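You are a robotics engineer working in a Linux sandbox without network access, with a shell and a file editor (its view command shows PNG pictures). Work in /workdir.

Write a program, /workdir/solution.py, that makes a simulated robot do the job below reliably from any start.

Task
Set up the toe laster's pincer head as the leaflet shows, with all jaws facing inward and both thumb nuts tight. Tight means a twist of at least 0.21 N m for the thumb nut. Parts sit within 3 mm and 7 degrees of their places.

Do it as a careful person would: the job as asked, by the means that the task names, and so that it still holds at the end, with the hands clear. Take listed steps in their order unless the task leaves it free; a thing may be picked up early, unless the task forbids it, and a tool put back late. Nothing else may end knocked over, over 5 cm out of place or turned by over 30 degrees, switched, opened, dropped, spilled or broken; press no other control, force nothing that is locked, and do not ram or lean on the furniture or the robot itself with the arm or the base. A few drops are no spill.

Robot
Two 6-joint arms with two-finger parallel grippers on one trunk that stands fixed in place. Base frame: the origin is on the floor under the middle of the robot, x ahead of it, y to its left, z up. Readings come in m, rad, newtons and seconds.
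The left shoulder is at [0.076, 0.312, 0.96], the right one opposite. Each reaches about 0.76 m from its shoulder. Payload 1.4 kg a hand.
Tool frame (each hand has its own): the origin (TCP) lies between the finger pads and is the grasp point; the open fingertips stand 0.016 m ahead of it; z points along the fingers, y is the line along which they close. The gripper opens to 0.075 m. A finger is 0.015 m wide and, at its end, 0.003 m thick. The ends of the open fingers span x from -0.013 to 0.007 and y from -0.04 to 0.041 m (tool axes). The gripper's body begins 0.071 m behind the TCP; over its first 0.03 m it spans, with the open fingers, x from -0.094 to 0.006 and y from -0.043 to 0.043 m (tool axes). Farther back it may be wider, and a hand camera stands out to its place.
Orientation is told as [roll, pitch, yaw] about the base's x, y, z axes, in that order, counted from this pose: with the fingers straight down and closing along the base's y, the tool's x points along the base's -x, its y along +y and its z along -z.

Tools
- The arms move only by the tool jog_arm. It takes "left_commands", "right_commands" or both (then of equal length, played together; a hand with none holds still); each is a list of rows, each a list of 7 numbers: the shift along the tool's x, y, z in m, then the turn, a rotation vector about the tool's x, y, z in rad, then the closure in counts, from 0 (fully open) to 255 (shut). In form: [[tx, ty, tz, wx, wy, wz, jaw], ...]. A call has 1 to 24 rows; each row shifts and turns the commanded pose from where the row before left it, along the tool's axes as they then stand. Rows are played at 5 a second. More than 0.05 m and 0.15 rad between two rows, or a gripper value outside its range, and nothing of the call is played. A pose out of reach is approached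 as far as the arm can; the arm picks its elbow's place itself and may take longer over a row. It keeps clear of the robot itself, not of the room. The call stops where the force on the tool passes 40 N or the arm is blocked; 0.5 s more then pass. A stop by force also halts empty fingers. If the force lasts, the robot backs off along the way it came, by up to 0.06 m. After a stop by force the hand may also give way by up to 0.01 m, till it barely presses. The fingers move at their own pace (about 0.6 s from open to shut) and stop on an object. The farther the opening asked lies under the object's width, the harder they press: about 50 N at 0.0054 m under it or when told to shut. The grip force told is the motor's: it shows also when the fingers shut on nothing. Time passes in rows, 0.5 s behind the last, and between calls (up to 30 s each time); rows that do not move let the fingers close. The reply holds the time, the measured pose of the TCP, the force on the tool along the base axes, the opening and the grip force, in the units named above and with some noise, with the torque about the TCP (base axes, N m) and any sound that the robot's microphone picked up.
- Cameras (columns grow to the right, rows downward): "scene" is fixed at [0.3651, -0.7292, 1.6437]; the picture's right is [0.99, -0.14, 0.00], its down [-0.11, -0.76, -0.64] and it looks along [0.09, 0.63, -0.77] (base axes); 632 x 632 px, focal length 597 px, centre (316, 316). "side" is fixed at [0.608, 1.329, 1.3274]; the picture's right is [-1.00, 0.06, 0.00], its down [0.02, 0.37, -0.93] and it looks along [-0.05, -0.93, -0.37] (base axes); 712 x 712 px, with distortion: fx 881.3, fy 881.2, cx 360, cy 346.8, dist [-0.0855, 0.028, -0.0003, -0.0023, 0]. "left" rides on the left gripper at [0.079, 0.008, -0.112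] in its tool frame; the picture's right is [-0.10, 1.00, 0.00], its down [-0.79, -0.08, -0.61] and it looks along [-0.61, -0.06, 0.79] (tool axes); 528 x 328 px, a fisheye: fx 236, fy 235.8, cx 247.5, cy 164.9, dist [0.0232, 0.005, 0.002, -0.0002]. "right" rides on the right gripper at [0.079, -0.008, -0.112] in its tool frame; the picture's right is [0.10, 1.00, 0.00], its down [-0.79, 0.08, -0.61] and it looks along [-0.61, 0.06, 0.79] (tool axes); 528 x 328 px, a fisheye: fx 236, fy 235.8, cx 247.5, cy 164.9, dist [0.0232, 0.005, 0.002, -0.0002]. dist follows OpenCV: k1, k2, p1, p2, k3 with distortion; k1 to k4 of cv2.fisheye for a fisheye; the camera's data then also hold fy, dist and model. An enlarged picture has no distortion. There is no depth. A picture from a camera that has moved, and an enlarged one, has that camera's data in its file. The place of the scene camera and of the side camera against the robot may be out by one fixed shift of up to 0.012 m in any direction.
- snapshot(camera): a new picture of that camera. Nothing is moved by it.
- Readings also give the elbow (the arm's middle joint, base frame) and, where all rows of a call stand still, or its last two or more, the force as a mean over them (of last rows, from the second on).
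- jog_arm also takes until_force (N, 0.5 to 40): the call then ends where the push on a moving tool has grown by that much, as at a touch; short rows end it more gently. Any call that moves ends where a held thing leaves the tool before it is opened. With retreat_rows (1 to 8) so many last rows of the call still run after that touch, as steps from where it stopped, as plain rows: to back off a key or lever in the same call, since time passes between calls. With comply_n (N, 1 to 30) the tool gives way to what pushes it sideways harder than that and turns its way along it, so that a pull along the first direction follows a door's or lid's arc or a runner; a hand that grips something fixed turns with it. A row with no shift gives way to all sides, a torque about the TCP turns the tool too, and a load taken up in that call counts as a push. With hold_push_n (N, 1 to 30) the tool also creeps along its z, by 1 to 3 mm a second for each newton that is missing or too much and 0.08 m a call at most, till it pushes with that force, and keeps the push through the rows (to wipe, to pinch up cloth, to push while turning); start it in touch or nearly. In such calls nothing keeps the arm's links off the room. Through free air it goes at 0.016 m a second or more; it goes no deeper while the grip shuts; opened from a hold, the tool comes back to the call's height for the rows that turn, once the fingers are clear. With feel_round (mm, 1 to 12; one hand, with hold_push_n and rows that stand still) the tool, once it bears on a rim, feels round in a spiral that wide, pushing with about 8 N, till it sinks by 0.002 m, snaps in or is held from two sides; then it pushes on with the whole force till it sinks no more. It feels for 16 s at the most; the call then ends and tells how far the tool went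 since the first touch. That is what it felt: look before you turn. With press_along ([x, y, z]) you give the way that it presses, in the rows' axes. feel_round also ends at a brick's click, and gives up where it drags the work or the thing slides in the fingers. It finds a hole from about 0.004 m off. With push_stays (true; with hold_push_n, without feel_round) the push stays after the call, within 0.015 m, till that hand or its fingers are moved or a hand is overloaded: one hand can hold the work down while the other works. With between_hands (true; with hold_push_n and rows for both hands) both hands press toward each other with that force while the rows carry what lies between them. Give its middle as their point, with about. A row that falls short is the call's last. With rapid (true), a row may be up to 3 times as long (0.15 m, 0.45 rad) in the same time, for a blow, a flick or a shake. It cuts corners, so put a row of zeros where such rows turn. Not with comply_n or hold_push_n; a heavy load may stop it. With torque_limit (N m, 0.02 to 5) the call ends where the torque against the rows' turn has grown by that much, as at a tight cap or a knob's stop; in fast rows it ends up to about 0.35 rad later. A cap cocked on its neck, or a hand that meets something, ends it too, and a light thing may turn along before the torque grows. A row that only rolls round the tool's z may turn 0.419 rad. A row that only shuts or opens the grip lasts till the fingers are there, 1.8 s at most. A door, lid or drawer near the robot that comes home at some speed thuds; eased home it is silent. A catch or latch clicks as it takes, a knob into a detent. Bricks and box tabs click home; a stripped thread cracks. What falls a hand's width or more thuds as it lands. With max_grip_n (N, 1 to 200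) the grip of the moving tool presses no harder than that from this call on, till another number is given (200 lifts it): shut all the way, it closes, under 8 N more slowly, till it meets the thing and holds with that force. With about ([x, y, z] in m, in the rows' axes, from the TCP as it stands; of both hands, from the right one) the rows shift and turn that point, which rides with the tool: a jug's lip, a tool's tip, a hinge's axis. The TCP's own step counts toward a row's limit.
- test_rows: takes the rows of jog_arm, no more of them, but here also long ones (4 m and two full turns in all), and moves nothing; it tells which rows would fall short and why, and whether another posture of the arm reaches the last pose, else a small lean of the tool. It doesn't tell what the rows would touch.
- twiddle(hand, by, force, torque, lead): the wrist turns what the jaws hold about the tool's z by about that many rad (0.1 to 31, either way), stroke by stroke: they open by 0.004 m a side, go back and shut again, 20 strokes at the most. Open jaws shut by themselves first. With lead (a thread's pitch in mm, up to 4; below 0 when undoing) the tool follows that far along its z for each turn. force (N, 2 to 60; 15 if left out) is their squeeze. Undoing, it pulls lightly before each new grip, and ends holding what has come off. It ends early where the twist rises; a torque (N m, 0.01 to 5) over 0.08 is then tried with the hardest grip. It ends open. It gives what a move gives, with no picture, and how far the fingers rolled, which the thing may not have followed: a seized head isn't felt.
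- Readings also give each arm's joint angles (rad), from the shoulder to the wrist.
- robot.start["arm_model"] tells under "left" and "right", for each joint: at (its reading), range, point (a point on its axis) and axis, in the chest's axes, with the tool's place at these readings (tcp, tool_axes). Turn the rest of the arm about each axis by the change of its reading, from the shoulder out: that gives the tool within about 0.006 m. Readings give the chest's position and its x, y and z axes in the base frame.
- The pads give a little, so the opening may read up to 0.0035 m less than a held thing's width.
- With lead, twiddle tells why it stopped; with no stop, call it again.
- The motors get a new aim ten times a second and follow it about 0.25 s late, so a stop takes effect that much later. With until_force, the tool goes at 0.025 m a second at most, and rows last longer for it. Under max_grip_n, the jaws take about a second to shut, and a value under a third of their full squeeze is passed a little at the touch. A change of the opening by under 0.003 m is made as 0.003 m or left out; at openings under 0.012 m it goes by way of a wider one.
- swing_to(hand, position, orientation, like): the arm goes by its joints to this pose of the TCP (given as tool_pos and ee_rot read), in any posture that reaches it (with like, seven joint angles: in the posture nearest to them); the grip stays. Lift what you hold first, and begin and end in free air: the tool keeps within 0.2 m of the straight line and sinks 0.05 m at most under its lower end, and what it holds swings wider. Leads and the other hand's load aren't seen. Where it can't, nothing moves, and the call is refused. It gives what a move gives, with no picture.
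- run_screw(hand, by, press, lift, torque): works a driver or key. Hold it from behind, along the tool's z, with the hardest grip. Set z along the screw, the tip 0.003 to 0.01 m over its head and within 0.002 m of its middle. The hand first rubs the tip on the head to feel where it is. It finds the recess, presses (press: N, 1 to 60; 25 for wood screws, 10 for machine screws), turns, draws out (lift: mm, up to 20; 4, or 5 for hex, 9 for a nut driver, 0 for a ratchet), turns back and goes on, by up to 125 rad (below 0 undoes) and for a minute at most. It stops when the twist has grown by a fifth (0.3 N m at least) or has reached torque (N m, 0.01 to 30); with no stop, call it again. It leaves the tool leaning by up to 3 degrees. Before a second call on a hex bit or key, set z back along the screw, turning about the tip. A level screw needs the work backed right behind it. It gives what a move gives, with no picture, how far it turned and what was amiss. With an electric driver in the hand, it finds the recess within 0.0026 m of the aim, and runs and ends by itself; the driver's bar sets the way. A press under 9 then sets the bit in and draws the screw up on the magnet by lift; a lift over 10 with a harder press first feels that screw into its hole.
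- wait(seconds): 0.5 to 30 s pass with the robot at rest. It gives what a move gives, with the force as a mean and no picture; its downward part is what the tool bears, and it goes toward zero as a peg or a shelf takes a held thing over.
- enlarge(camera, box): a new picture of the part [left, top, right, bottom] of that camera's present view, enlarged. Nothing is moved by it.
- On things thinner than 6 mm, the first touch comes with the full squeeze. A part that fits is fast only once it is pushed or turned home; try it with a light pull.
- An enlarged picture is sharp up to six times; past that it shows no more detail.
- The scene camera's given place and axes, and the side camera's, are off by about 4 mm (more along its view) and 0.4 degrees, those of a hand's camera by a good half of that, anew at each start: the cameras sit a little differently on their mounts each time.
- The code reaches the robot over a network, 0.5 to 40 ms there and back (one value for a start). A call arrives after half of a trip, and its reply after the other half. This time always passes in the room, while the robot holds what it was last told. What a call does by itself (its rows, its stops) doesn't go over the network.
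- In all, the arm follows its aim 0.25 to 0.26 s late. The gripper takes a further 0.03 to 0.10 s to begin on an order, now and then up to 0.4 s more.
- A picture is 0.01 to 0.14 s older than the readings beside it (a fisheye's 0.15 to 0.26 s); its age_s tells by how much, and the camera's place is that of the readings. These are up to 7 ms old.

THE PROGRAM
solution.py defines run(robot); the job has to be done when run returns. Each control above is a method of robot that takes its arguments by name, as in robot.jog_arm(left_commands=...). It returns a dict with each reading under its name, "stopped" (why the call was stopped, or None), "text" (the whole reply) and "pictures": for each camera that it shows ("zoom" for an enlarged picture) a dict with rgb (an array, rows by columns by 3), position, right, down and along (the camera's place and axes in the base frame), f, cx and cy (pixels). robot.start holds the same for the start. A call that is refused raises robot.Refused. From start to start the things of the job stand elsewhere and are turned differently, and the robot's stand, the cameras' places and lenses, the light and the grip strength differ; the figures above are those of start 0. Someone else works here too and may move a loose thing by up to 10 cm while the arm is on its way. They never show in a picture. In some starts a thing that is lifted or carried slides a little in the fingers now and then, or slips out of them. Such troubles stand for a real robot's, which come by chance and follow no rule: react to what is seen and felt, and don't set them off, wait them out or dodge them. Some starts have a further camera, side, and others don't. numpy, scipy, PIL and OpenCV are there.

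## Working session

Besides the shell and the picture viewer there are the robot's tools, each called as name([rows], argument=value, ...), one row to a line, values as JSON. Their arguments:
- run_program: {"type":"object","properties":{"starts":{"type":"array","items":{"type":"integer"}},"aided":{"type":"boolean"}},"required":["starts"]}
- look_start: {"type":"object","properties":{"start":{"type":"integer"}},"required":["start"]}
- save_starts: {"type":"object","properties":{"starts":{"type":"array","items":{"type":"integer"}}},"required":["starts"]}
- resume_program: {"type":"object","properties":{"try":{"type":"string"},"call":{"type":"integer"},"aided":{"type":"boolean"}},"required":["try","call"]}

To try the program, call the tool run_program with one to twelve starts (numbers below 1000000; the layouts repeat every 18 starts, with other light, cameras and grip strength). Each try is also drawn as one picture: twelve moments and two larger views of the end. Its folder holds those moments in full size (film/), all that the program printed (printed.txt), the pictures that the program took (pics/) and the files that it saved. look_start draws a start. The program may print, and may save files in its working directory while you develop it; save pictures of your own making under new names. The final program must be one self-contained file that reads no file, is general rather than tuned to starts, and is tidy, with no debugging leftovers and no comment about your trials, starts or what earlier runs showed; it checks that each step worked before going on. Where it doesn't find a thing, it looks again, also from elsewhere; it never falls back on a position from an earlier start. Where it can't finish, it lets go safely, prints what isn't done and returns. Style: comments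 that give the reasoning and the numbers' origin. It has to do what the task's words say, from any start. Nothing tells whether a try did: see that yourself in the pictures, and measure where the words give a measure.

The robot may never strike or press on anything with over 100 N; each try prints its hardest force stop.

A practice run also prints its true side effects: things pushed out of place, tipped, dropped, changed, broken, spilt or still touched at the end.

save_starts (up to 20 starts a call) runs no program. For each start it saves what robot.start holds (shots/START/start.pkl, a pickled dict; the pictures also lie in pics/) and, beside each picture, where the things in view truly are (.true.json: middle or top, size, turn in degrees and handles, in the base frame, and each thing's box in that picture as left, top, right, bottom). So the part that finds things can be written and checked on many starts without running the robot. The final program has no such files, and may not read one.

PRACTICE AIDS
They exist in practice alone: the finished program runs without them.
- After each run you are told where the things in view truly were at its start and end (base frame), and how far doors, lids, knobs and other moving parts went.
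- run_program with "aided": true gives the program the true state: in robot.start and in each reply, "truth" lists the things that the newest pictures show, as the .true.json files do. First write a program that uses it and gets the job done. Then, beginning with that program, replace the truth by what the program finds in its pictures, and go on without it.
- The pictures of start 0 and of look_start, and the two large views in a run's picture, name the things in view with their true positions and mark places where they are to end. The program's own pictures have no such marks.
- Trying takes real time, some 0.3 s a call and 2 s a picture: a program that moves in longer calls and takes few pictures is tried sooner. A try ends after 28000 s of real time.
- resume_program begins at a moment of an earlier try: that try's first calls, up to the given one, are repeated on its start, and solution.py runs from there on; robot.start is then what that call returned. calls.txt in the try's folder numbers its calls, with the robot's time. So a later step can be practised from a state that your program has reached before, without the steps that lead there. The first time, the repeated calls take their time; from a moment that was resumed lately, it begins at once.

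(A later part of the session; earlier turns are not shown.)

```bash
cd /workdir; cat src/e_kit.py
```

```text
# ================================================================ kinds of things

def ramp(x, zero, one):
    return np.clip((x - zero) / (one - zero), 0, 1)


# How much a pixel has a thing's colour, told against the bench so that a camera's cast drops out:
# a is the logarithm of red over green, b of green over blue, and light of the brightness.
COLOURS = {
    'red': lambda a, b, light: ramp(a, 0.2, 0.45) * ramp(b, 0.25, 0.05),
    'yellow': lambda a, b, light: ramp(b, 0.15, 0.4) * ramp(a, -0.4, -0.25),
    'green': lambda a, b, light: ramp(a, -0.2, -0.35) * ramp(b, -0.25, -0.1),
    'cream': lambda a, b, light: ramp(light, 0.15, 0.35) * ramp(a, 0, -0.06) * ramp(a, -0.3, -0.2) * ramp(b - 1.7 * a, -0.05, 0.05),
    'wood': lambda a, b, light: ramp(a + b, 0.04, 0.11) * ramp(a + b, 0.4, 0.28) * ramp(light, -0.15, 0),
    'black': lambda a, b, light: ramp(light, -0.3, -0.6) * ramp(a, -0.4, -0.25) * ramp(b, 0.25, 0.1) * ramp(a + b, -0.8, -0.6),
    'white': lambda a, b, light: ramp(light, 0.1, 0.4) * ramp(b, -0.03, -0.12),
    'bench': lambda a, b, light: ramp(np.hypot(a, b), 0.1, 0.06),
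    'blue': lambda a, b, light: ramp(a + b, -0.6, -0.9) * ramp(b, -0.3, -0.5),
}


class Kind:
    """pinches: where two opposite faces can be gripped, as (middle, axis, width in mm, dislike).
    turns: in how many turns about its z it looks and fits alike. weight: in N."""

    def __init__(self, name, solid, colour, weight=0, pinches=(), turns=1):
        self.name, self.solid, self.colour = name, solid, colour
        self.weight, self.centre = weight, solid.skin(2).mean(0) if weight else None
        self.alike = np.array([level(0, 0, 0, 360 * k / turns) for k in range(turns)])
        self.grips = Grips(solid, pinches, (1,) if turns % 2 == 0 else (1, -1)) if pinches else None
        self.rests = resting_poses(solid) if pinches else [np.eye(4)]
        painted = np.vstack([p.corners for p in solid.prisms if p.painted])
        self.patch_middle = (painted.min(0) + painted.max(0)) / 2
        self.patch_area = ConvexHull(painted).area / 4      # the mean shadow of a convex body
        # All attitudes, some 20 degrees apart; a spiral spreads a hundred evenly over the sphere.
        up, around = np.linspace(0.99, -0.99, 100), 2.4 * np.arange(100)
        if turns > 2:
            up, around = np.cos(np.arange(10, 180, 12) * DEG), 0
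        ups = np.c_[np.sqrt(1 - up ** 2) * np.cos(around), np.sqrt(1 - up ** 2) * np.sin(around), up]
        self.askew = self.turned([frame(swing_onto(u, EZ)) for u in ups], 20) if pinches else []

    def turned(self, rests, step):
        """These poses in all turns about the vertical that differ, `step` degrees apart."""
        return [level(0, 0, 0, turn) @ T for T in rests
                for turn in np.arange(0, 360 / (len(self.alike) if abs(T[2, 2]) > 0.999 else 1), step)]


def resting_poses(solid):
    """The ways a solid can lie on a level top at height zero, upright first."""
    weight = solid.skin(2).mean(0)
    hull, poses, downs = ConvexHull(solid.corners), [np.eye(4)], [-EZ]
    planes = hull.equations
    for plane in planes[np.argsort(-(planes[:, :3] @ weight + planes[:, 3]))]:
        foot = weight - (plane[:3] @ weight + plane[3]) * plane[:3]
        if (planes[:, :3] @ foot + planes[:, 3]).max() < 1e-6 and (np.array(downs) @ plane[:3]).max() < np.cos(40 * DEG):
            downs.append(plane[:3])
            R = swing_onto(plane[:3], -EZ)
            poses.append(frame(R, [*(-R @ weight)[:2], -plane[3]]))
    return poses


class Grips:
    """All the ways to hold a solid: the tool's pose in its frame, the opening, and a dislike."""

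    def __init__(self, solid, pinches, senses):
        # Where on the pads (tool x and z) the pinch lies. The nearer to their end at z = 16 mm, the less
        # of them bears; only their very corners reach a flat thing on the bench at a slant.
        spots = [(-1, 2, 0), (-1, 8, 0.25), (0.5, 13, 0.7)]
        if np.ptp(solid.corners[:, 2]) < 18 * MM:
            spots += [(4.5, 14, 0.9), (-3.5, 14, 0.9)]
        skin, rows = solid.skin(2), []
        heights, backs = np.array(FINGER)[::-1, :2].T * MM
        for middle, axis, width, dislike in pinches:
            middle, axis = np.array(middle) * MM, unit(np.array(axis, float))
            down = unit(axis[2] * axis - EZ) if abs(axis[2]) < 0.9 else EX
            for y in np.outer(senses, axis):
                for pitch in np.arange(0, 360, 10) * DEG:
                    R = rot(y * pitch) @ np.array([np.cross(y, down), y, down]).T
                    for across, ahead, shallow in spots:
                        T = frame(R, middle - R @ np.array([across, 0, ahead]) * MM)
                        px, py, pz = apply(inv(T), skin).T
                        between = (pz < 18 * MM) & (px < 10 * MM) & (px > np.interp(pz, heights, backs) - 2 * MM)
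                        palm = (pz < -50 * MM) & (px < 14 * MM) & (px > -101 * MM) & (abs(py) < 47 * MM)
                        camera = (pz < -100 * MM) & (px < 110 * MM) & (abs(py) < 26 * MM)
                        if abs(py[between]).max() < (width / 2 + 1.5) * MM and not (palm | camera).any():
                            rows.append((T, width * MM, dislike + shallow))
        self.poses, self.widths, self.dislikes = (np.array(column) for column in zip(*rows))
        self.in_hand = np.zeros(len(rows), bool)

    def and_also(self, pose, width):
        more = copy.copy(self)
        more.poses, more.widths, more.dislikes = np.vstack([self.poses, [pose]]), np.r_[self.widths, width], np.r_[self.dislikes, 0]
        more.in_hand = np.r_[self.in_hand, True]
        return more


def pincer_kind(name, width, colour):
    lean = 21.5 * DEG   # the mean of the jaws' front and back faces
    return Kind(name, pincer_solid(width - 0.2), colour, 1.0,
                [((5, 0, 59), EY, width, 0), ((-1, 0, 59), EY, width, 0.3), ((0, 0, 38), EY, 16, 0.3),
                 ((0, 0, 38), EX, 17.6, 0.4), ((3.7, 0, 57), (np.cos(lean), 0, -np.sin(lean)), 17.5, 0.8)])


HEAD = Kind('head', head_solid(), 'blue')
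LEAFLET = Kind('leaflet', leaflet_solid(), 'white')
TOE = pincer_kind('toe pincer', 26, 'red')
CORNER = pincer_kind('corner pincer', 20, 'yellow')
SIDE = pincer_kind('side pincer', 16, 'black')
PINCERS = TOE, CORNER, SIDE
PAD = Kind('insole pad', pad_solid(), 'cream', 0.6,
           [((-8, 0, 10), EY, 47.5, 0), ((-8, 0, 14), EY, 47.5, 0.2), ((-24, 0, 13), EY, 46.5, 0.4), ((10, 0, 15), EY, 46.7, 0.6),
            ((14, 0, 10), EZ, 20, 0)])
GUIDE = Kind('last guide', guide_solid(), 'yellow', 0.8,
             [((-2, 0, 24), EY, 54, 0), ((0, 0, 13), EX, 28, 0.2), ((0, 0, 10), EZ, 20, 0.5)])
PLATE = Kind('wiper plate', plate_solid(), 'green', 2.7,
             [((26, -8, 5), EY, 48, 0), ((112.5, -35.9, 5), (0.626, 0.78, 0), 50.3, 0.2)])
NUT = Kind('thumb nut', nut_solid(), 'yellow', 0.5, [((0, 0, 10.5), EY, 29.6, 0)], turns=72)
HOLDER = Kind('pincer holder', holder_solid(), 'wood', turns=2)
COLOUR_OF = {kind.solid: kind.colour for kind in (HEAD, LEAFLET, TOE, CORNER, SIDE, PAD, GUIDE, PLATE, NUT, HOLDER)}
IN_HOLDER = 6       # mm from the bench to the foot of a pincer in a holder


class Seat:
    """A part's place in the head's frame. Heights over it, in mm: depth, where the part first touches;
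    entered, under which it has surely gone in; stands, where it is left when let go."""

    def __init__(self, kind, pose, depth, entered, stands=0):
        self.kind, self.pose = kind, pose
        self.depth, self.entered, self.stands = depth * MM, entered * MM, stands * MM
        self.thing, self.tight = None, False

    @property
    def done(self):
        return self.thing is not None and (self.tight or self.kind is not NUT)

    def goal(self, head):
        """Where the part is to be let go."""
        return shifted(head @ self.pose, self.stands * EZ)

    def holds(self, pose):
        """Is that pose within the task's 3 mm and 7 degrees, less what the camera may err by? A nut may
        be anywhere along its stud until it is tight."""
        miss = min((gap(pose, self.pose @ turn, self.kind.solid.middle) for turn in self.kind.alike), key=lambda m: norm(m[3:]))
        if self.kind is NUT:
            miss[2], miss[5] = miss[2] if self.tight else max(miss[2] - self.stands, 0), 0
        return norm(miss[:3]) < 2.2 * MM and norm(miss[3:]) < 5.5 * DEG


def leaflet_steps():
    pincers = [Seat(kind, level(x, y, 12, turn + 180), 18, 13)
               for kind, (x, y, turn) in zip([TOE] + [CORNER] * 2 + [SIDE] * 4, SOCKETS)]
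    turned_over = frame(np.diag([1.0, -1, -1]), (0, 0, 10 * MM))
    # A plate meets its stud at 19 mm and its pin at 13; a nut goes 2 mm onto the stud before the thread bites.
    return (pincers + [Seat(PAD, level(-4, 0, 50), 13, 9), Seat(GUIDE, level(-95, 0, 40), 13, 9),
                       Seat(PLATE, level(-38, 112, 88), 19, 9), Seat(PLATE, level(-38, -112, 88) @ turned_over, 19, 9)]
            + [Seat(NUT, level(-38, y, 98), 9, 8, 7) for y in (112, -112)])


class Thing:
    def __init__(self, kind, pose):
        self.kind, self.pose, self.seat = kind, pose, None

    @property
    def middle(self):
        return apply(self.pose, self.kind.solid.middle)
```

```bash
cd /workdir; cat src/f_plan.py
```

```text
# ================================================================ planning

class Relief:
    """The heights of all that stands on the bench, on a 2 mm grid. What is clear of it is also free
    to rise straight up."""

    CELL, ORIGIN, SHAPE = 2 * MM, np.array([-0.2, -1.0]), (700, 1000)
    # Margins beside and above things, in mm: four for work among the parts, and one for travel.
    BARE, TIGHT, FAIR, AMPLE, TRAVEL = (0, 1.4), (2, 1.4), (4, 1.4), (8, 1.4), (16, 14)

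    def __init__(self, solids, floor=BENCH):
        self.heights = np.full(self.SHAPE, floor, np.float32)
        for solid, T in [(TRUNK, np.eye(4))] + solids:
            P = apply(T, solid.skin(1.5 if solid.radius < 0.22 else 2.5))
            np.maximum.at(self.heights.ravel(), self.cells(P), P[:, 2].astype(np.float32))
        self.swollen = {}

    def cells(self, P):
        i = ((P[..., 0] - self.ORIGIN[0]) / self.CELL).astype(np.int32).clip(0, self.SHAPE[0] - 1)
        j = ((P[..., 1] - self.ORIGIN[1]) / self.CELL).astype(np.int32).clip(0, self.SHAPE[1] - 1)
        return i * self.SHAPE[1] + j

    def over(self, P):
        """How high the points are over what lies below them."""
        return P[..., 2] - self.heights.ravel()[self.cells(P)]

    def clear(self, P, margin):
        """Are all the points (along the last axis but one) that far from everything?"""
        if margin not in self.swollen:
            disc = cv2.getStructuringElement(cv2.MORPH_ELLIPSE, (margin[0] + 1,) * 2)
            self.swollen[margin] = cv2.dilate(self.heights, disc).ravel() + margin[1] * MM
        return (P[..., 2] > self.swollen[margin][self.cells(P)]).all(-1)

    def hides(self, point, eyes):
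        """For a stack of eyes: is the line of sight to the point cut off?"""
        line = np.linspace(0.08, 0.7, 20)[:, None] * (eyes - point)[:, None] + point
        return (self.over(line) < 0).any(-1)


def swollen_skin(solid, step, by):
    return np.vstack([P + by * MM * np.sign(P - P.mean(0)) for P in (p.skin(step * MM) for p in solid.prisms)])


# The arm as points: dense at the fingertips, sparse and with some mm to spare farther up.
FINGER_POINTS = np.vstack([p.skin(step * MM) for p, step in zip(FINGERS[1].prisms, (4, 5, 8, 11, 14, 20))])
HAND_POINTS = np.vstack([swollen_skin(PALM, 16, 3), swollen_skin(HAND_CAMERA, 10, 3)])
WRIST_POINTS, FOREARM_POINTS = swollen_skin(WRIST, 25, 6), swollen_skin(FOREARM, 45, 6)


def arm_points(arm, joints, opening, load=None):
    """For a stack of postures: points all over the arm and on its load (points in the tool frame)."""
    frames = arm.links(joints)
    T = frames[5] @ FLANGE
    aside = np.reshape(opening, (-1, 1, 1)) / 2 * T[:, None, :3, 1]
    parts = [apply(T, FINGER_POINTS) + aside, apply(T, FINGER_POINTS * [1, -1, 1]) - aside, apply(T, HAND_POINTS),
             apply(frames[4], WRIST_POINTS), apply(frames[2], FOREARM_POINTS)]
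    return np.concatenate(parts + ([] if load is None else [apply(T, load)]), 1)


def backed(T, by):
    """The tool pose drawn back along its fingers."""
    return shifted(T, -by * T[..., :3, 2])


APPROACH = 0.045        # the fingers come in along their length from this far off
LIFT = 0.03             # a part rises by this much before it goes sideways: sockets are 18 mm deep
TO_PICK, TO_LET_GO = 0.011, 0.006    # how much wider than the part the fingers stand
STOP_COST = 3.0         # a stop on the bench is worth as much as a grip that is poor in every way
AWKWARD = 3.8           # a pick that costs more than this has the fingers brush something


def grip_costs(arm, kind, grips, pose, relief, spare, among=None):
    """What each grip (columns) costs on a thing at that pose or at those alike (rows), with the fingers
    `spare` wider than it; inf where it can't be done."""
    tools = (pose @ kind.alike)[:, None] @ grips.poses
    costs = np.full(tools.shape[:2], np.inf)
    possible = tools[..., 2, 2] < -0.25
    k = np.nonzero(possible if among is None else possible & among)
    ways = [tools[k], backed(tools[k], APPROACH / 3), backed(tools[k], APPROACH), shifted(tools[k], LIFT * EZ)]
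    joints = arm.joints_for(np.array(ways))
    slack = arm.slack(joints).min(0, initial=9)
    tilt = np.arccos(-ways[0][:, 2, 2].clip(-1, 1))
    cost = grips.dislikes[k[1]] + 0.6 * (tilt / (45 * DEG)) ** 2
    # Near its stops the arm has no room for corrections, and with a straight elbow it is least exact.
    cost += 1.2 * np.maximum(ramp(slack, 0.35, 0.05), ramp(joints[0, :, 2], 1.1, 0.47)) ** 2
    cost += 1.5 * relief.hides(apply(pose, kind.solid.middle), apply(ways[2], arm.mount[None, :3, 3])[:, 0])
    for failed in arm.failures:
        cost += 1.5 * (norm(ways[0][:, :3, 3] - failed[:3, 3]) < 0.04) * ramp((ways[0] * failed)[:, :3, :3].sum((1, 2)), 2.6, 3)
    opening = np.minimum(grips.widths[k[1]] + spare, OPEN)
    for some in np.array_split(np.flatnonzero(slack > 0.06), len(slack) // 300 + 1):
        P = np.concatenate([arm_points(arm, q[some], opening[some]) for q in joints[:3]], 1)
        # A grip that the hand has already is not given up for a graze.
        kept = some[grips.in_hand[k[1][some]] & relief.clear(P, (0, -1.5))]
        costs[k[0][kept], k[1][kept]] = cost[kept] + 4
        for margin, extra in ((Relief.BARE, 3), (Relief.TIGHT, 1.2), (Relief.FAIR, 0.4), (Relief.AMPLE, 0)):
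            ok = relief.clear(P, margin)
            some, P = some[ok], P[ok]
            costs[k[0][some], k[1][some]] = cost[some] + extra
    return costs


def pick_cost(arms, kind, pose, relief):
    return min(grip_costs(arm, kind, kind.grips, pose, relief, TO_PICK).min() for arm in arms)


class Move:
    """One pick and place: the thing, taken as lying at `start`, goes to `end` in that grip."""

    def __init__(self, cost, arm, thing, grip, width, start, end, last):
        self.cost, self.arm, self.thing, self.grip, self.width = cost, arm, thing, grip, width
        self.start, self.end, self.last = start, end, last


def plan(arms, thing, goal, relief, stops=(), later=None):
    """The first move of the cheapest way to the goal, by up to three of the stops; None if there is none.
    A thing that is in a hand starts out in the grip that it has. later: if the thing's turn has not yet
    come, the relief as it will then be; it has to wait at a stop."""
    kind, grips = thing.kind, thing.kind.grips
    holding = [arm for arm in arms if arm.load is thing]
    if holding:
        grips = grips.and_also(inv(holding[0].grip), holding[0].held_width)
    count = len(grips.poses)

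    def both_arms(pose, spare, among=None):
        among = [None] * len(arms) if among is None else among.reshape(len(arms), count)
        costs = np.hstack([grip_costs(arm, kind, grips, pose, relief, spare, some) for arm, some in zip(arms, among)])
        return costs.min(0), (pose @ kind.alike)[costs.argmin(0)]

    if holding:
        first, starts = np.full(len(arms) * count, np.inf), [thing.pose] * len(arms) * count
        first[(arms.index(holding[0]) + 1) * count - 1] = 0
    else:
        first, starts = both_arms(thing.pose, TO_PICK)
    relief = later or relief
    last, ends = both_arms(goal, TO_LET_GO)
    last = 1.5 * last       # the seat is where precision counts
    options = [(first + last + (np.inf if later else 0), ends, True)]
    if len(stops) and np.isfinite(first).any() and np.isfinite(last).any():
        for among in (np.isfinite(first) | np.isfinite(last), None):
            at, poses = map(np.array, zip(*[both_arms(stop, TO_PICK, among) for stop in stops]))
            onward = (at + last).min(1)
            for _ in range(2):
                onward = np.minimum(onward, STOP_COST + (at + (at + onward[:, None]).min(0)).min(1))
            options += [(first + at[n] + STOP_COST + onward[n], poses[n], False) for n in range(len(stops))]
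            if min(option[0].min() for option in options) < np.inf:
                break
    costs, poses, is_last = min(options, key=lambda option: option[0].min())
    g = costs.argmin()
    if costs[g] < np.inf:
        return Move(costs[g], arms[g // count], thing, grips.poses[g % count], grips.widths[g % count], starts[g], poses[g], is_last)
    return None


def plan_stroke(arms, nut, relief):
    """The arm, and the tool's poses in the nut's frame, for the longest easy clockwise stroke."""
    best = (-np.inf, None, None)
    steps = len(NUT.alike)
    for arm in arms:
        costs = grip_costs(arm, NUT, NUT.grips, nut, relief, TO_PICK)
        for length in range(steps // 8, steps * 165 // 360 + 2):     # up to 165 degrees fit in one call
            runs = (np.arange(steps)[:, None] - np.arange(length)) % steps
            worth = 1.5 * np.log(length - 1) - costs[runs].max(1)
            k, g = np.unravel_index(worth.argmax(), worth.shape)
            if worth[k, g] > best[0]:
                best = (worth[k, g], arm, NUT.alike[runs[k]] @ NUT.grips.poses[g])
    return best[1:]


def free_spots(relief, ground, need, goal):
    """A few places within the outline `ground` with `need` of free bench all round."""
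    grid = np.mgrid[0.2:0.7:0.02, -0.45:0.45:0.02].reshape(2, -1).T
    grid = grid[inside(grid, ground, np.roll(ground, -1, 0))]
    taken = relief.heights > BENCH + 2 * MM
    room = cv2.distanceTransform((~taken).astype(np.uint8), cv2.DIST_L2, 3).ravel()[relief.cells(grid)] * relief.CELL
    # Best are spots that both arms reach with ease, and then those on the way to the goal.
    reach = np.array([norm(grid - shoulder(side)[:2]) for side in MIRROR])
    cramped = 0.15 * ramp(room, need + 0.06, need + 0.015) + 9 * (room < need + 0.015) + 0.1 * ramp(grid[:, 0], 0.29, 0.2)
    spots = []
    for far in [reach.max(0)] * 3 + [abs(r - 0.36) + 0.3 * norm(grid - goal[:2, 3]) for r in reach]:
        cost = far + cramped + sum(9 * (norm(grid - spot) < 0.06) for spot in spots)
        if cost.min() < 9:
            spots.append(grid[cost.argmin()])
    return spots


def stops_for(thing, relief, ground, goal):
    """Poses on free bench in which the thing could be put down for a new grip."""
    solid, lying = thing.kind.solid, thing.pose[2, 2] * goal[2, 2] < 0.9
    rests = thing.kind.rests if lying else [max(thing.kind.rests, key=lambda T: T[2, :3] @ goal[2, :3])]
    spots = free_spots(relief, ground, solid.radius if lying else norm((solid.corners - solid.middle)[:, :2]).max(), goal)
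    return [shifted(T, np.r_[spot - apply(T, solid.middle)[:2], BENCH])
            for spot in spots for T in thing.kind.turned(rests, 45 if lying else 20)]


# The tool's attitudes, up to 55 degrees from straight down and some 20 degrees apart.
ATTITUDES = np.array([frame(rot(tilt * DEG * rot_z(2 * np.pi * k / n) @ EX) @ rot_z(roll * DEG) @ DOWN)
                      for tilt, n in ((0, 1), (20, 8), (35, 12), (45, 16), (55, 16)) for k in range(n) for roll in range(0, 360, 30)])
PUSH_STEP, PUSH_GAP = 0.025, 0.012      # pushes are planned in such steps, and begin this far from the thing
SHUT_TIPS = apply(ATTITUDES, np.vstack([FINGER_POINTS, FINGER_POINTS * [1, -1, 1]])[np.tile(FINGER_POINTS[:, 2] > -0.04, 2)])
SLANTS = 0.3 * (np.arccos(-ATTITUDES[:, 2, 2]) / (45 * DEG)) ** 2


def at_side(contact, way, tall):
    """The tool poses from which the shut fingers can push that way at a thing's foot, and their costs."""
    lowest = SHUT_TIPS[..., 2].min(1, keepdims=True)
    middles = apply(ATTITUDES, [TIP])[:, 0] * [1, 1, 0]
    # Fingers that lean over the thing meet its upper edge; past 45 degrees they would only press it down.
    ahead = [np.where(SHUT_TIPS[..., 2] - lowest < height, SHUT_TIPS @ way, -9).max(1) for height in (4 * MM, min(tall - 3 * MM, 0.02))]
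    lean = (ahead[1] - ahead[0]) / min(tall, 0.023)
    T = shifted(ATTITUDES, contact - middles - np.outer(ahead[1] - middles @ way + PUSH_GAP, way) - lowest * EZ)[lean < 0.8]
    costs = (SLANTS + 2 * ramp(lean, 0.2, 0.8))[lean < 0.8]
    # Just over the bench or, where the thing is tall enough, just over the head's base plate.
    heights = [height for height in (3 * MM, 15 * MM) if height < tall - 4 * MM]
    return np.vstack([shifted(T, height * EZ) for height in heights]), np.concatenate([costs + 40 * height for height in heights])


def on_top(contact):
    """The tool poses in which a corner of one open finger is 2 mm over that point, and their costs. The
    hand then stands well to one side of the thing, and the corner catches in a nut's hole."""
    pointed = (abs(ATTITUDES[:, 2, 0]) > np.sin(25 * DEG)) & (abs(ATTITUDES[:, 2, 1]) < np.sin(20 * DEG))
    T = ATTITUDES[pointed]
    corners = [TIP + s * (OPEN / 2 + 1.5 * MM) * EY - 6.5 * MM * np.sign(T[:, 2, :1]) * EX for s in (1, -1)]
    return (np.vstack([shifted(T, contact + 3 * MM * EZ - apply(T, corner[:, None])[:, 0]) for corner in corners]),
            np.tile(SLANTS[pointed], 2))


def slides(thing, relief):
    """For all ways to push the thing or to drag it: the direction, the poses that it passes step by step,
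    the fingers' opening, and the tool poses to begin from with their costs."""
    skin = apply(thing.pose, thing.kind.solid.skin(3))
    centre, floor, tall = skin.mean(0), skin[:, 2].min(), np.ptp(skin[:, 2])
    low, spread = skin[skin[:, 2] < floor + 0.02] - centre, np.mean(norm((skin - centre)[:, :2]) ** 2)
    touching = (relief.over(skin) < -2 * MM).sum()

    def course(lever, way):
        """Sliding on the bench, it turns as a free body of its shape would."""
        T, poses = np.eye(4), []
        for k in range(40):
            r, v = T[:3, :3] @ lever, way * PUSH_STEP / 5
            v = (spread * v + r * (r @ v)) / (spread + r @ r)
            T = nudged(T, np.r_[v, np.cross(r, v) / spread], apply(T, centre))
            if abs(heading(T)) > 50 * DEG or (relief.over(apply(T, skin)) < -2 * MM).sum() > touching + 2:
                break
            poses += [T @ thing.pose] * (k % 5 == 4)
        return poses

    for way in [rot_z(a * DEG) @ EX for a in range(0, 360, 15)]:
        # A plate is too heavy to follow a fingertip on its top, and the rest would topple.
        poses = course(np.zeros(3), way) if thing.kind in (NUT, PAD) and abs(thing.pose[2, 2]) > 0.99 else []
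        if poses:
            yield way, poses, OPEN, *on_top(np.r_[centre[:2], floor + tall])
        side = np.cross(EZ, way)
        for offset in np.arange(-3, 4) * 0.024:
            first = [(low @ way)[abs(low @ side - offset - d) < 3 * MM].min(initial=9) for d in (-5 * MM, 0, 5 * MM)]
            lever = first[1] * way + offset * side
            # On a face that is over 30 degrees askew the fingertip would slip off.
            poses = course(lever, way) if max(first) < 1 and abs(first[2] - first[0]) < 6 * MM else []
            if poses:
                yield way, poses, 0, *at_side(np.r_[(centre + lever)[:2], floor], way, tall)


class Push:
    """The fingers set out from the tool pose `start` to take the thing by `stroke` to `end`: open ones
    drag it by its top, shut ones push at its side."""

    def __init__(self, cost, arm, thing, opening, start, stroke, end):
        self.cost, self.arm, self.thing, self.opening = cost, arm, thing, opening
        self.start, self.stroke, self.end = start, stroke, end


def plan_push(arms, thing, relief, with_it, limit):
    """The first stretch of the push that makes the thing easiest to pick, if that costs under the limit."""
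    best = None
    for way, poses, opening, T, dislikes in slides(thing, relief):
        stroke, options = min(len(poses), 2) * PUSH_STEP * way, []
        whole = stroke + PUSH_GAP * way * (opening == 0)
        for arm in arms:
            joints = arm.joints_for(np.array([T, shifted(T, whole), backed(T, APPROACH), shifted(T, whole / 2)]))
            slack = arm.slack(joints).min(0)
            costs = 1 + dislikes + ramp(slack, 0.35, 0.05) ** 2
            for failed in arm.failures:
                costs += 1.5 * (norm(T[:, :3, 3] - failed[:3, 3]) < 0.03) * ramp((T * failed)[:, :3, :3].sum((1, 2)), 2.4, 3)
            k = np.flatnonzero(slack > 0.06)
            for margin, extra in ((Relief.TIGHT, 0.8), (Relief.FAIR, 0)):
                for n, (q, among) in enumerate(zip(joints, (with_it, relief) * 2)):
                    P = arm_points(arm, q[k], opening)
                    if n != 2:      # once down, the fingertips may reach in under the trunk's plate
                        P[(P[..., 0] < TRUNK.corners[:, 0].max() + 6 * MM) & (P[..., 2] < TRUNK.corners[:, 2].min()), 2] = 9
                    k = k[among.clear(P, margin)]
                options += [(costs[n] + extra, arm, T[n]) for n in k]
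        if options:
            cost, arm, start = min(options, key=lambda option: option[0])
            before = np.inf
            for n, pose in enumerate(poses):
                if cost + 0.15 * n > (best.cost if best else limit):
                    break
                # It may not go quite as far as reckoned.
                after = pick_cost(arms, thing.kind, pose, relief)
                total, before = cost + 0.15 * n + min(max(before, after), after + 1), after
                if total < (best.cost if best else limit):
                    best = Push(total, arm, thing, opening, start, min(n + 1, 2) * PUSH_STEP * way, poses[min(n, 1)])
    return best


def plan_shed(arm, relief, ground):
    """The tool pose that has the load lowest over a free spot of the bench, however it is held; or None."""
    load = apply(arm.grip, arm.load.kind.solid.skin(7))
    fingers = (FINGER_POINTS + arm.width / 2 * EY) * [[[1, 1, 1]], [[1, -1, 1]]]
    lowest = apply(ATTITUDES, np.vstack([load, *fingers]))[..., 2].min(1)
    middles = apply(ATTITUDES, [load.mean(0)])[:, 0]
    for spot in free_spots(relief, ground, arm.load.kind.solid.radius, arm.tool):
        T = shifted(ATTITUDES, np.c_[spot - middles[:, :2], BENCH + 2 * MM - lowest])
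        joints = arm.joints_for(np.array([T, backed(T, APPROACH), shifted(T, LIFT * EZ)]))
        k = np.flatnonzero(arm.slack(joints).min(0) > 0.1)
        k = k[relief.clear(arm_points(arm, joints[0, k], arm.width + TO_PICK), Relief.FAIR)]
        if len(k):
            return T[k[(middles[:, 2] - lowest)[k].argmin()]]
    return None


def free(arm, joints, relief, margin, opening=None):
    """For a stack of postures: are the arm and its load that far from everything?"""
    load = None if arm.load is None else apply(arm.grip, arm.load.kind.solid.skin(7))
    return relief.clear(arm_points(arm, joints, arm.width if opening is None else opening, load), margin)


def ways_out(arm, joints, relief, opening=None, must=False):
    """(cost, postures) of the ways from that posture up out of the clutter. must: the arm is there already,
    so that even a way that grazes something is better than none."""
    T, ways = arm.tool_at(joints), []
    inward = unit((shoulder(arm.side) - T[:3, 3]) * [1, 1, 0])
    steps = np.arange(0, 0.24, 0.012)
    # Straight up is safe by the relief's nature. At full stretch the arm has to draw in or tip up instead.
    paths = [arm.joints_for(np.array([shifted(T, h * d) for h in steps]))
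             for d in (EZ, unit(EZ + 0.5 * inward), unit(EZ + 1.5 * inward), -T[:3, 2])]
    paths.append(joints - np.outer(steps / 0.5, np.eye(6)[1]))
    for n, path in enumerate(paths):
        path[0] = joints
        path = path[:np.argmin(np.r_[True, arm.slack(path[1:]) > min(0.02, arm.slack(joints) - 0.01), False])]
        near, grazes = ((n > 0) * np.r_[0, np.cumsum(~free(arm, path, relief, margin)[1:])] for margin in (Relief.FAIR, Relief.BARE))
        clear = np.flatnonzero(free(arm, path, relief, Relief.TRAVEL, opening) & (must | (grazes == 0)))
        ways += [(steps[k] + 0.03 * (n > 0) + 0.1 * near[k] + grazes[k], path[:k + 1]) for k in clear[::2]]
    return sorted(ways, key=lambda way: way[0])


# The posture the arms start in, but for the swing about the shoulder: high and drawn in.
TUCKED = np.array([0, 0.09, 1.645, 1.4, np.pi / 2, 0])


def tucked(swing):
    return np.r_[swing, TUCKED[1:]]


def route(arm, goal, relief):
    """Postures that lead to the goal: up out of the clutter, across with room to spare, and down."""
    ups, downs = ways_out(arm, arm.joints, relief, must=True), ways_out(arm, goal, relief)
    pairs = sorted(((a[0] + b[0], a[1], b[1]) for a in ups for b in downs), key=lambda pair: pair[0])
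    for drawn_in in (False, True):
        for _, up, down in pairs[:30] + pairs[30::len(pairs) // 60 + 1]:
            corners = [up[-1], down[-1]]
            if drawn_in:
                corners[1:1] = [np.r_[q[0], TUCKED[1:4], q[4:]] for q in corners]
            across = np.vstack([np.linspace(a, b, int(abs(b - a).max() / 0.03) + 2) for a, b in zip(corners, corners[1:])])
            if all(free(arm, some, relief, Relief.TRAVEL).all() for some in (across[::8], across)):
                return np.vstack([up, across, down[::-1]])
    return None
```

```bash
cd /workdir; cat src/g_world.py
```

```text
# ================================================================ seeing the bench

class FixedCamera:
    def __init__(self, robot, name):
        self.robot, self.name, self.lens = robot, name, robot.start['pictures'][name]
        self.pose = told_pose(self.lens)
        self.bench_colour, self.bench_samples = None, []

    def whole(self):
        h, w = self.lens['rgb'].shape[:2]
        return self.enlarged([0, 0, w, h])

    def look(self, point, radius):
        c, lens = apply(inv(self.pose), point), self.lens
        xy = c[:2] / max(c[2], 0.01)
        u, v = [lens['cx'], lens['cy']] + lens['f'] * xy * (1 + lens.get('dist', [0])[0] * xy @ xy)
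        box = box_around(u, v, lens['f'] * radius / norm(c), lens)
        return box and self.enlarged(box)

    def enlarged(self, box):
        view = View(self.robot.enlarge(camera=self.name, box=box)['pictures']['zoom'], self.pose)
        view.camera = self
        return view


BENCH_CELLS = np.mgrid[0.16:0.8:0.025, -0.7:0.71:0.025, BENCH + 0.012:1].reshape(3, -1).T
UNKNOWN = BENCH + 0.085     # no loose part is taller: the height to keep to while some are not found
ON_BENCH = leeway([20, 20, 0.7], [0.3, 0.3, 20])    # a thing that rests on the bench can only slide and turn
IN_SOCKET = leeway(1.5, 1.5)
FOUND = 0.45        # the score at which a thing counts as found where nothing was known of it
SURE = 0.22         # the score that bears it out where it was expected


class World:
    """What is known of the things on the bench, and the ways to find out more."""

    def __init__(self, robot):
        self.arms = [Arm(robot, side) for side in MIRROR]
        self.cameras = [FixedCamera(robot, name) for name in ('scene', 'side') if name in robot.start['pictures']]
        self.seats = leaflet_steps()
        self.things, self.head, self.leaflet = [], None, None
        self.leads = []     # (colour, place, weight): where a thing was last, or a patch that no shape has fitted
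        self.unseen = np.ones(len(BENCH_CELLS))
        self.trodden = []   # where things have stood: there is bench between them

    def missing(self):
        wanted = [seat.kind for seat in self.seats] + [HOLDER] * 2
        return [kind for kind in dict.fromkeys(wanted) if sum(t.kind is kind for t in self.things) < wanted.count(kind)]

    def forget(self, thing):
        self.things.remove(thing)
        self.leads.append((thing.kind.colour, np.r_[thing.middle[:2], BENCH + 0.015], 2))
        self.unseen = np.maximum(self.unseen, 0.1 + ramp(norm((BENCH_CELLS - thing.middle)[:, :2]), 0.25, 0.08))

    def ground(self):
        """The outline of what is surely bench."""
        self.trodden = np.vstack([*self.trodden] + [apply(T, solid.corners)[:, :2] for solid, T in self.solids()])
        self.trodden = self.trodden[ConvexHull(self.trodden).vertices]
        return self.trodden

    def solids(self, but=None):
        held = [arm.load for arm in self.arms]
        return [(t.kind.solid, t.pose) for t in self.things if t is not but and t not in held]

    def screens(self, view, but=None):
        """All known solids that show in the picture."""
        solids = self.solids(but) + [(TRUNK, np.eye(4))]
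        for arm in self.arms:
            solids += arm.hand(arm.tool) if view.camera is arm else arm.body(arm.joints)
            if arm.load not in (None, but):
                solids.append((arm.load.kind.solid, arm.tool @ arm.grip))
        eye, axis = view.pose[:3, 3], view.rays(view.size / 2)
        field = np.arccos((view.rays(view.size * [[0, 0], [0, 1], [1, 0], [1, 1]]) @ axis).min())

        def shows(solid, T):
            to = apply(T, solid.middle) - eye
            return norm(to) < solid.radius or np.arccos(unit(to) @ axis) < field + np.arcsin(solid.radius / norm(to))
        return [pair for pair in solids if shows(*pair)]

    def learn_bench_colour(self, view):
        """From the bare bench round the head."""
        P = apply(self.head.pose, np.mgrid[-0.2:0.15:0.015, -0.45:0.45:0.015, 0:1].reshape(3, -1).T)
        P = P[view.within(view.project(P))]
        P = P[~hidden(P + MM * EZ, view.pose[:3, 3], self.screens(view))]
        u, v = view.project(P).astype(int).T
        view.camera.bench_samples += list(np.log(view.soft[v, u] + 8))
        if view.camera.bench_samples:
            view.camera.bench_colour = np.median(view.camera.bench_samples, 0)

    @staticmethod
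    def paint(view, colour):
        """How much each pixel has the colour. Exposure, shade and glare differ from place to place, so
        pixels are told against the bench within some 50 mm of them."""
        if not view.paints:
            tone = np.log(view.soft + 8) - view.camera.bench_colour.astype(np.float32)
            r, g, b = np.moveaxis(tone[4::8, 4::8], -1, 0)
            bench = np.exp(-0.5 * (((r - g) / 0.06) ** 2 + ((g - b) / 0.06) ** 2 + (g / 0.4) ** 2))
            spread = min(0.05 * view.scale(view.on_level(view.size / 2, BENCH)) / 8, 25)
            near = cv2.GaussianBlur(np.dstack([r * bench, g * bench, b * bench, bench]), (0, 0), spread)
            r, g, b = np.moveaxis(tone - cv2.resize(near[..., :3] / (near[..., 3:] + 0.01), tuple(view.size)), -1, 0)
            view.paints['tones'] = r - g, g - b, g
        if colour not in view.paints:
            view.paints[colour] = COLOURS[colour](*view.paints['tones']).astype(np.float32)
        return view.paints[colour]

    def judge(self, view, kind, fit, screens):
        """Scores a fit from 0 to 1 by its edges, by the colour within it, and by the lack of it round it."""
        middle, eye = apply(fit.pose, kind.solid.middle), view.pose[:3, 3]
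        shape = view.silhouette(kind.solid, fit.pose, painted_only=True)
        width = max(3, int(4 * MM * view.scale(middle)))
        rim = cv2.dilate(shape.astype(np.uint8), np.ones((2 * width + 1,) * 2, np.uint8)) > view.silhouette(kind.solid, fit.pose)
        shares = []
        for mask in (shape, rim):
            v, u = np.nonzero(mask)
            v, u = v[::len(v) // 300 + 1], u[::len(u) // 300 + 1]
            seen = ~hidden(eye + view.rays(np.c_[u, v]) * norm(middle - eye), eye, screens)
            shares.append(self.paint(view, kind.colour)[v, u][seen].sum() / (seen.sum() + 10))
        fit.kind, fit.fill = kind, shares[0] - shares[1]
        fit.score = fit.match * fit.points / (fit.points + 15) * (0.35 + 0.65 * ramp(fit.fill, 0, 0.6))
        return fit

    def spot(self, view, kind, poses, reach, but=None, prior=ON_BENCH, keep=4):
        """The best fit of the kind in the picture, within `reach` mm of any of these poses."""
        screens, fits = self.screens(view, but), [Fit(poses[0])]
        for T in search(view, kind.solid, poses, reach, self.paint(view, kind.colour), screens, keep):
            fits.append(self.judge(view, kind, refine([view], kind.solid, T, prior, screens, reach=4), screens))
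        return max(fits, key=lambda fit: fit.score)

    # ---- the fixtures

    def find_head(self, camera):
        """Its blue paint gives it away: no other patch of that size on the bench has it."""
        view = camera.whole()
        r, g, b = np.moveaxis(np.log(view.soft + 4), -1, 0)
        blue = (ramp(b - r, 0.3, 0.6) * ramp(b - g, 0.1, 0.25)).astype(np.float32)
        grid = np.moveaxis(np.mgrid[0.15:0.9:0.005, -0.6:0.6:0.005, 0:1][..., 0], 0, -1) + (BENCH + 0.012) * EZ
        uv = view.project(grid).astype(np.float32)
        share = cv2.blur(cv2.remap(blue, uv[..., 0], uv[..., 1], cv2.INTER_LINEAR), (52, 52))
        at = grid[np.unravel_index(share.argmax(), share.shape)] * [1, 1, 0] + BENCH * EZ
        screens = self.screens(view)
        poses = search(view, HEAD.solid, [frame(rot_z(a * DEG), at) for a in range(-30, 31, 5)], 60, blue, screens, 2)
        return max([refine([view], HEAD.solid, T, leeway([20, 20, 5], [0.5, 0.5, 5]), screens, 10) for T in poses]
                   + [Fit(frame(None, at))], key=lambda fit: fit.match)

    def sight_head(self, view, shift, turn):
        """The head as this picture has it, taken to be within so many mm and degrees of where it is known."""
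        screens, T = self.screens(view, self.head), self.head.pose
        poses = [T]
        if shift > 5:
            eye, axis = view.pose[:3, 3], view.pose[:3, 2]
            rolls = np.arange(-(turn // 2), turn // 2 + 1) * 2 * DEG
            poses = search(view, HEAD.solid, [nudged(T, np.r_[0, 0, 0, axis * a], eye) for a in rolls], shift,
                           None, screens, 2, on_level=False) or poses
            poses = [refine([view], HEAD.solid, P, leeway(shift, turn), screens, 14).pose for P in poses]
        return max((refine([view], HEAD.solid, P, leeway(shift, turn), screens, 3) for P in poses), key=lambda fit: fit.match)

    def anchor(self, camera):
        """Sets a fixed camera's place right by the head, so that it and the arms agree."""
        view = camera.look(self.head.middle, 0.2)
        fit = view and self.sight_head(view, 20, 0.5)
        if fit and fit.match > 0.35:
            camera.pose = self.head.pose @ inv(fit.pose) @ camera.pose
        self.learn_bench_colour(camera.whole())

    def sight_leaflet(self, camera):
        """It stands somewhere behind the head and faces the robot. Tells whether this camera sees it."""
        view, best = camera.whole(), Fit(np.eye(4))
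        self.learn_bench_colour(view)
        if camera.bench_colour is None:
            return False
        screens = self.screens(view, self.leaflet)
        poses = [self.head.pose @ level(x, 0, 0, turn) for x in (200, 330) for turn in range(-24, 25, 4)]
        for T in search(view, LEAFLET.solid, poses, 200, self.paint(view, 'white'), screens):
            for reach in (25, 8):
                fit = refine([view], LEAFLET.solid, T, leeway([40, 40, 4], [0.5, 0.5, 5]), screens, reach)
                T = fit.pose
            best = max(best, self.judge(view, LEAFLET, fit, screens), key=lambda fit: fit.score)
        if best.score > FOUND:
            self.leaflet.pose = best.pose
        return best.score > FOUND

    # ---- loose things

    def sight(self, camera, thing, all_turns=False):
        """The thing as that camera has it, if it is about where it was known to be. all_turns: it may also
        have been taken for turned otherwise, as a pincer's front for its back."""
        kind = thing.kind
        view = camera.look(thing.middle, kind.solid.radius + 0.02)
        if view is None:
            return Fit(thing.pose)

        def turned(turns):
            return [nudged(thing.pose, np.r_[0, 0, 0, 0, 0, a * DEG], thing.middle) for a in turns]
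        prior = leeway([20, 20, 2.5], [1, 1, 20]) if abs(thing.pose[2, 2]) > 0.995 else leeway(4, 4)
        fit = self.spot(view, kind, turned((0, -7, 7)), 14, thing, prior)
        if len(kind.alike) > 2:
            fit.pose = fit.pose @ level(0, 0, 0, heading(inv(fit.pose) @ thing.pose) / DEG)
        elif all_turns:
            other = self.spot(view, kind, turned(range(20, 341, 10)), 14, thing, prior)
            fit = other if other.score > 1.1 * fit.score else fit
        return fit

    def in_plain_view(self, camera, thing):
        """Would most of the thing show to that fixed camera, if it were there?"""
        view = camera.look(thing.middle, thing.kind.solid.radius + 0.02)
        counts = [len(view.edge_points(thing.kind.solid, thing.pose, screens)[0]) for screens in (self.screens(view, thing), ())] if view else [0, 0]
        return counts[0] > 0.7 * counts[1]

    def patches(self, view, kinds):
        """Pixels in the middle of the patches that could be one of these kinds, the likeliest first."""
        colour = kinds[0].colour
        paint = self.paint(view, colour).copy()
        if colour == 'wood':
            paint = np.maximum(paint, 0.6 * self.paint(view, 'black'))     # a holder is half hidden by its pincers
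        familiar = self.paint(view, 'bench') > 0.5
        for solid, T in self.screens(view):
            mask, known = view.silhouette(solid, T), COLOUR_OF.get(solid)
            familiar |= mask & (known is not None)
            # The robot and the leaflet have all kinds of colours; grey steel passes for cream or wood.
            if known in (None, 'white', colour) or (known == 'blue' and colour == 'wood'):
                paint[cv2.dilate(mask.astype(np.uint8), np.ones((5, 5), np.uint8)) > 0] = 0
        solid_paint = cv2.morphologyEx((paint > 0.4).astype(np.uint8), cv2.MORPH_OPEN, np.ones((3, 3), np.uint8))
        count, labels, stats, middles = cv2.connectedComponentsWithStats(solid_paint)
        strength = np.bincount(labels.ravel(), paint.ravel(), count) / stats[:, 4].clip(1)
        ranked = []
        for k in range(1, count):
            at = view.on_level(middles[k], BENCH + 0.015)
            area = stats[k, 4] / view.scale(at) ** 2
            likeness = strength[k] * max(min(area / kind.patch_area, kind.patch_area / area) for kind in kinds)
            # The floor and the next bench have such colours too; this bench is told by what lies round the patch.
            ring = np.round(middles[k] + arc(1, 1, 0, 6, 24) * (np.sqrt(stats[k, 4]) + 0.015 * view.scale(at))).astype(int)
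            ring = ring[view.within(ring, 0)]
            if likeness > 0.06 and 0.12 < at[0] < 0.9 and abs(at[1]) < 0.8 and familiar[ring[:, 1], ring[:, 0]].sum() > 7:
                ranked.append((likeness, middles[k]))
        return [uv for _, uv in sorted(ranked, key=lambda pair: -pair[0])]

    def identify(self, view, kind, poses, ray, relief, prior, keep):
        """The best fit of a kind whose colour lies on that line of sight. Each of the poses is slid along
        that line till it rests on what is there."""
        if not len(poses):
            return Fit(np.eye(4))
        poses, skin = np.array(poses), kind.solid.skin(7)
        line = view.pose[:3, 3] + np.arange(0.05, 3, 0.002)[:, None] * ray
        poses[:, :3, 3] = line[np.argmax(relief.over(line) < 0.012)] - poses[:, :3, :3] @ kind.patch_middle
        for _ in range(3):
            gaps = np.percentile(relief.over(apply(poses, skin)), 2, axis=1)
            poses[:, :3, 3] -= gaps[:, None] * ray / ray[2]
        return self.spot(view, kind, list(poses), 4 + 600 * kind.solid.radius, prior=prior, keep=keep)

    def could_rest(self, fit):
        """Does it lie on something, and if it is not flat on the bench, is there something to lean on?"""
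        P, relief = apply(fit.pose, fit.kind.solid.skin(4)), Relief(self.solids())
        lowest = np.percentile(relief.over(P), 1)
        flat = max(T[2, :3] @ fit.pose[2, :3] for T in fit.kind.rests) > np.cos(7 * DEG) and abs(P[:, 2].min() - BENCH) < 4 * MM
        return flat or (-12 * MM < lowest < 4 * MM and not Relief(self.solids(), 0).clear(P, (6, 5)) and P[:, 2].min() < UNKNOWN + 0.02)

    def examine(self, view, kinds, ray):
        """Which of the kinds lies on that line of sight, and how? Most things stand upright on the bench.
        Only a hand camera is near enough to tell the height of one that doesn't, by its size."""
        bench, relief, loose = Relief([]), Relief(self.solids()), leeway(6, 10)
        trials = [(lambda kind: kind.turned(kind.rests[:1], 6 if kind.solid.radius > 0.07 else 15), bench, ON_BENCH, 5),
                  (lambda kind: kind.turned(kind.rests[1:], 6 if kind.solid.radius > 0.07 else 15), bench, ON_BENCH, 5)]
        if view.camera in self.arms:
            trials += [(lambda kind: kind.turned(kind.rests, 15), relief, loose, 6), (lambda kind: kind.askew, relief, loose, 16)]
        best = Fit(np.eye(4))
        for poses, ground, prior, keep in trials:
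            for kind in kinds if best.score < 0.62 else ():
                fit = self.identify(view, kind, poses(kind), ray, ground, prior, keep)
                if prior is loose and fit.score:
                    fit = self.spot(view, kind, [fit.pose], 1, prior=loose)
                # Freedom to tilt makes any fit a little better, so it has to win clearly.
                if fit.score > best.score * (1.1 if prior is loose else 1) and self.could_rest(fit):
                    best = fit
        return best

    def scan(self, view):
        """Looks closely at the patches in the picture that have the colour of a missing thing."""
        for colour in ('wood', 'green', 'cream', 'red', 'yellow', 'black'):
            if colour == 'black':
                self.scan_holders(view.camera)
            tried = []
            # From afar, a black patch is best taken for a pincer in a holder while one of those is missing.
            while len(tried) < 3 and not (colour == 'black' and HOLDER in self.missing() and view.camera not in self.arms):
                kinds = [kind for kind in self.missing() if kind.colour == colour]
                patches = [uv for uv in (kinds and self.patches(view, kinds)) if all(norm(uv - t) > 4 for t in tried)]
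                if not patches:
                    break
                at = view.on_level(patches[0], BENCH + 0.015)
                close = view.camera.look(at, 1.5 * max(kind.solid.radius for kind in kinds) + 0.01)
                fit = self.examine(close, kinds, view.rays(patches[0])) if close else Fit(np.eye(4))
                if fit.score > FOUND and (view.camera in self.arms or fit.pose[2, 2] > 0.99 or fit.kind is PLATE):
                    self.things.append(Thing(fit.kind, fit.pose))
                else:
                    tried.append(patches[0])
                    self.leads.append((colour, at, 0.3 + 3 * fit.score))
        shown = view.within(view.project(BENCH_CELLS), 20) & ~hidden(BENCH_CELLS, view.pose[:3, 3], self.screens(view))
        self.unseen[shown] *= 0.2

    def likeliest_place(self):
        """Where to look next for what is missing: at a lead, or on bench that no picture has shown."""
        colours = [kind.colour for kind in self.missing()]
        self.leads = sorted((lead for lead in self.leads if lead[0] in colours), key=lambda lead: lead[2])
        # Parts are laid out round the head, where the arms reach.
        reach = np.min([norm((BENCH_CELLS - shoulder(side))[:, :2]) for side in MIRROR], 0)
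        odds = self.unseen * ramp(reach, 0.72, 0.55) * (Relief(self.solids()).over(BENCH_CELLS) > 0)
        odds *= ramp(norm(BENCH_CELLS - self.head.middle), 0.62, 0.2)
        around = np.exp(-norm(BENCH_CELLS[:, None] - BENCH_CELLS) ** 2 / 0.06 ** 2) @ odds * (odds > 0.3 * odds.max())
        if self.leads and self.leads[-1][2] > min(around.max() / 4, 0.9):
            at = self.leads[-1][1]
            self.leads = [lead for lead in self.leads if norm(lead[1] - at) > 0.05]
            return at
        self.unseen[around.argmax()] *= 0.2
        return BENCH_CELLS[around.argmax()]

    def scan_holders(self, camera):
        """The side pincers stand in a row, one behind the other, so their patches tell little; their
        shape is tried all along the holders' middle lines."""
        for holder in [t for t in self.things if t.kind is HOLDER]:
            view = SIDE in self.missing() and camera.look(holder.middle + 0.03 * EZ, 0.11)
            while view and SIDE in self.missing():
                poses = [holder.pose @ level(0, y, IN_HOLDER, turn) for y in range(-80, 81, 5) for turn in (0, 180)]
                poses = [T for T in poses if all(norm((t.pose - T)[:2, 3]) > 0.025 for t in self.things if t.kind is SIDE)]
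                fit = self.spot(view, SIDE, poses, 2, prior=IN_SOCKET, keep=6)
                if fit.score < 0.9 * FOUND:
                    break
                self.things.append(Thing(SIDE, fit.pose))
```

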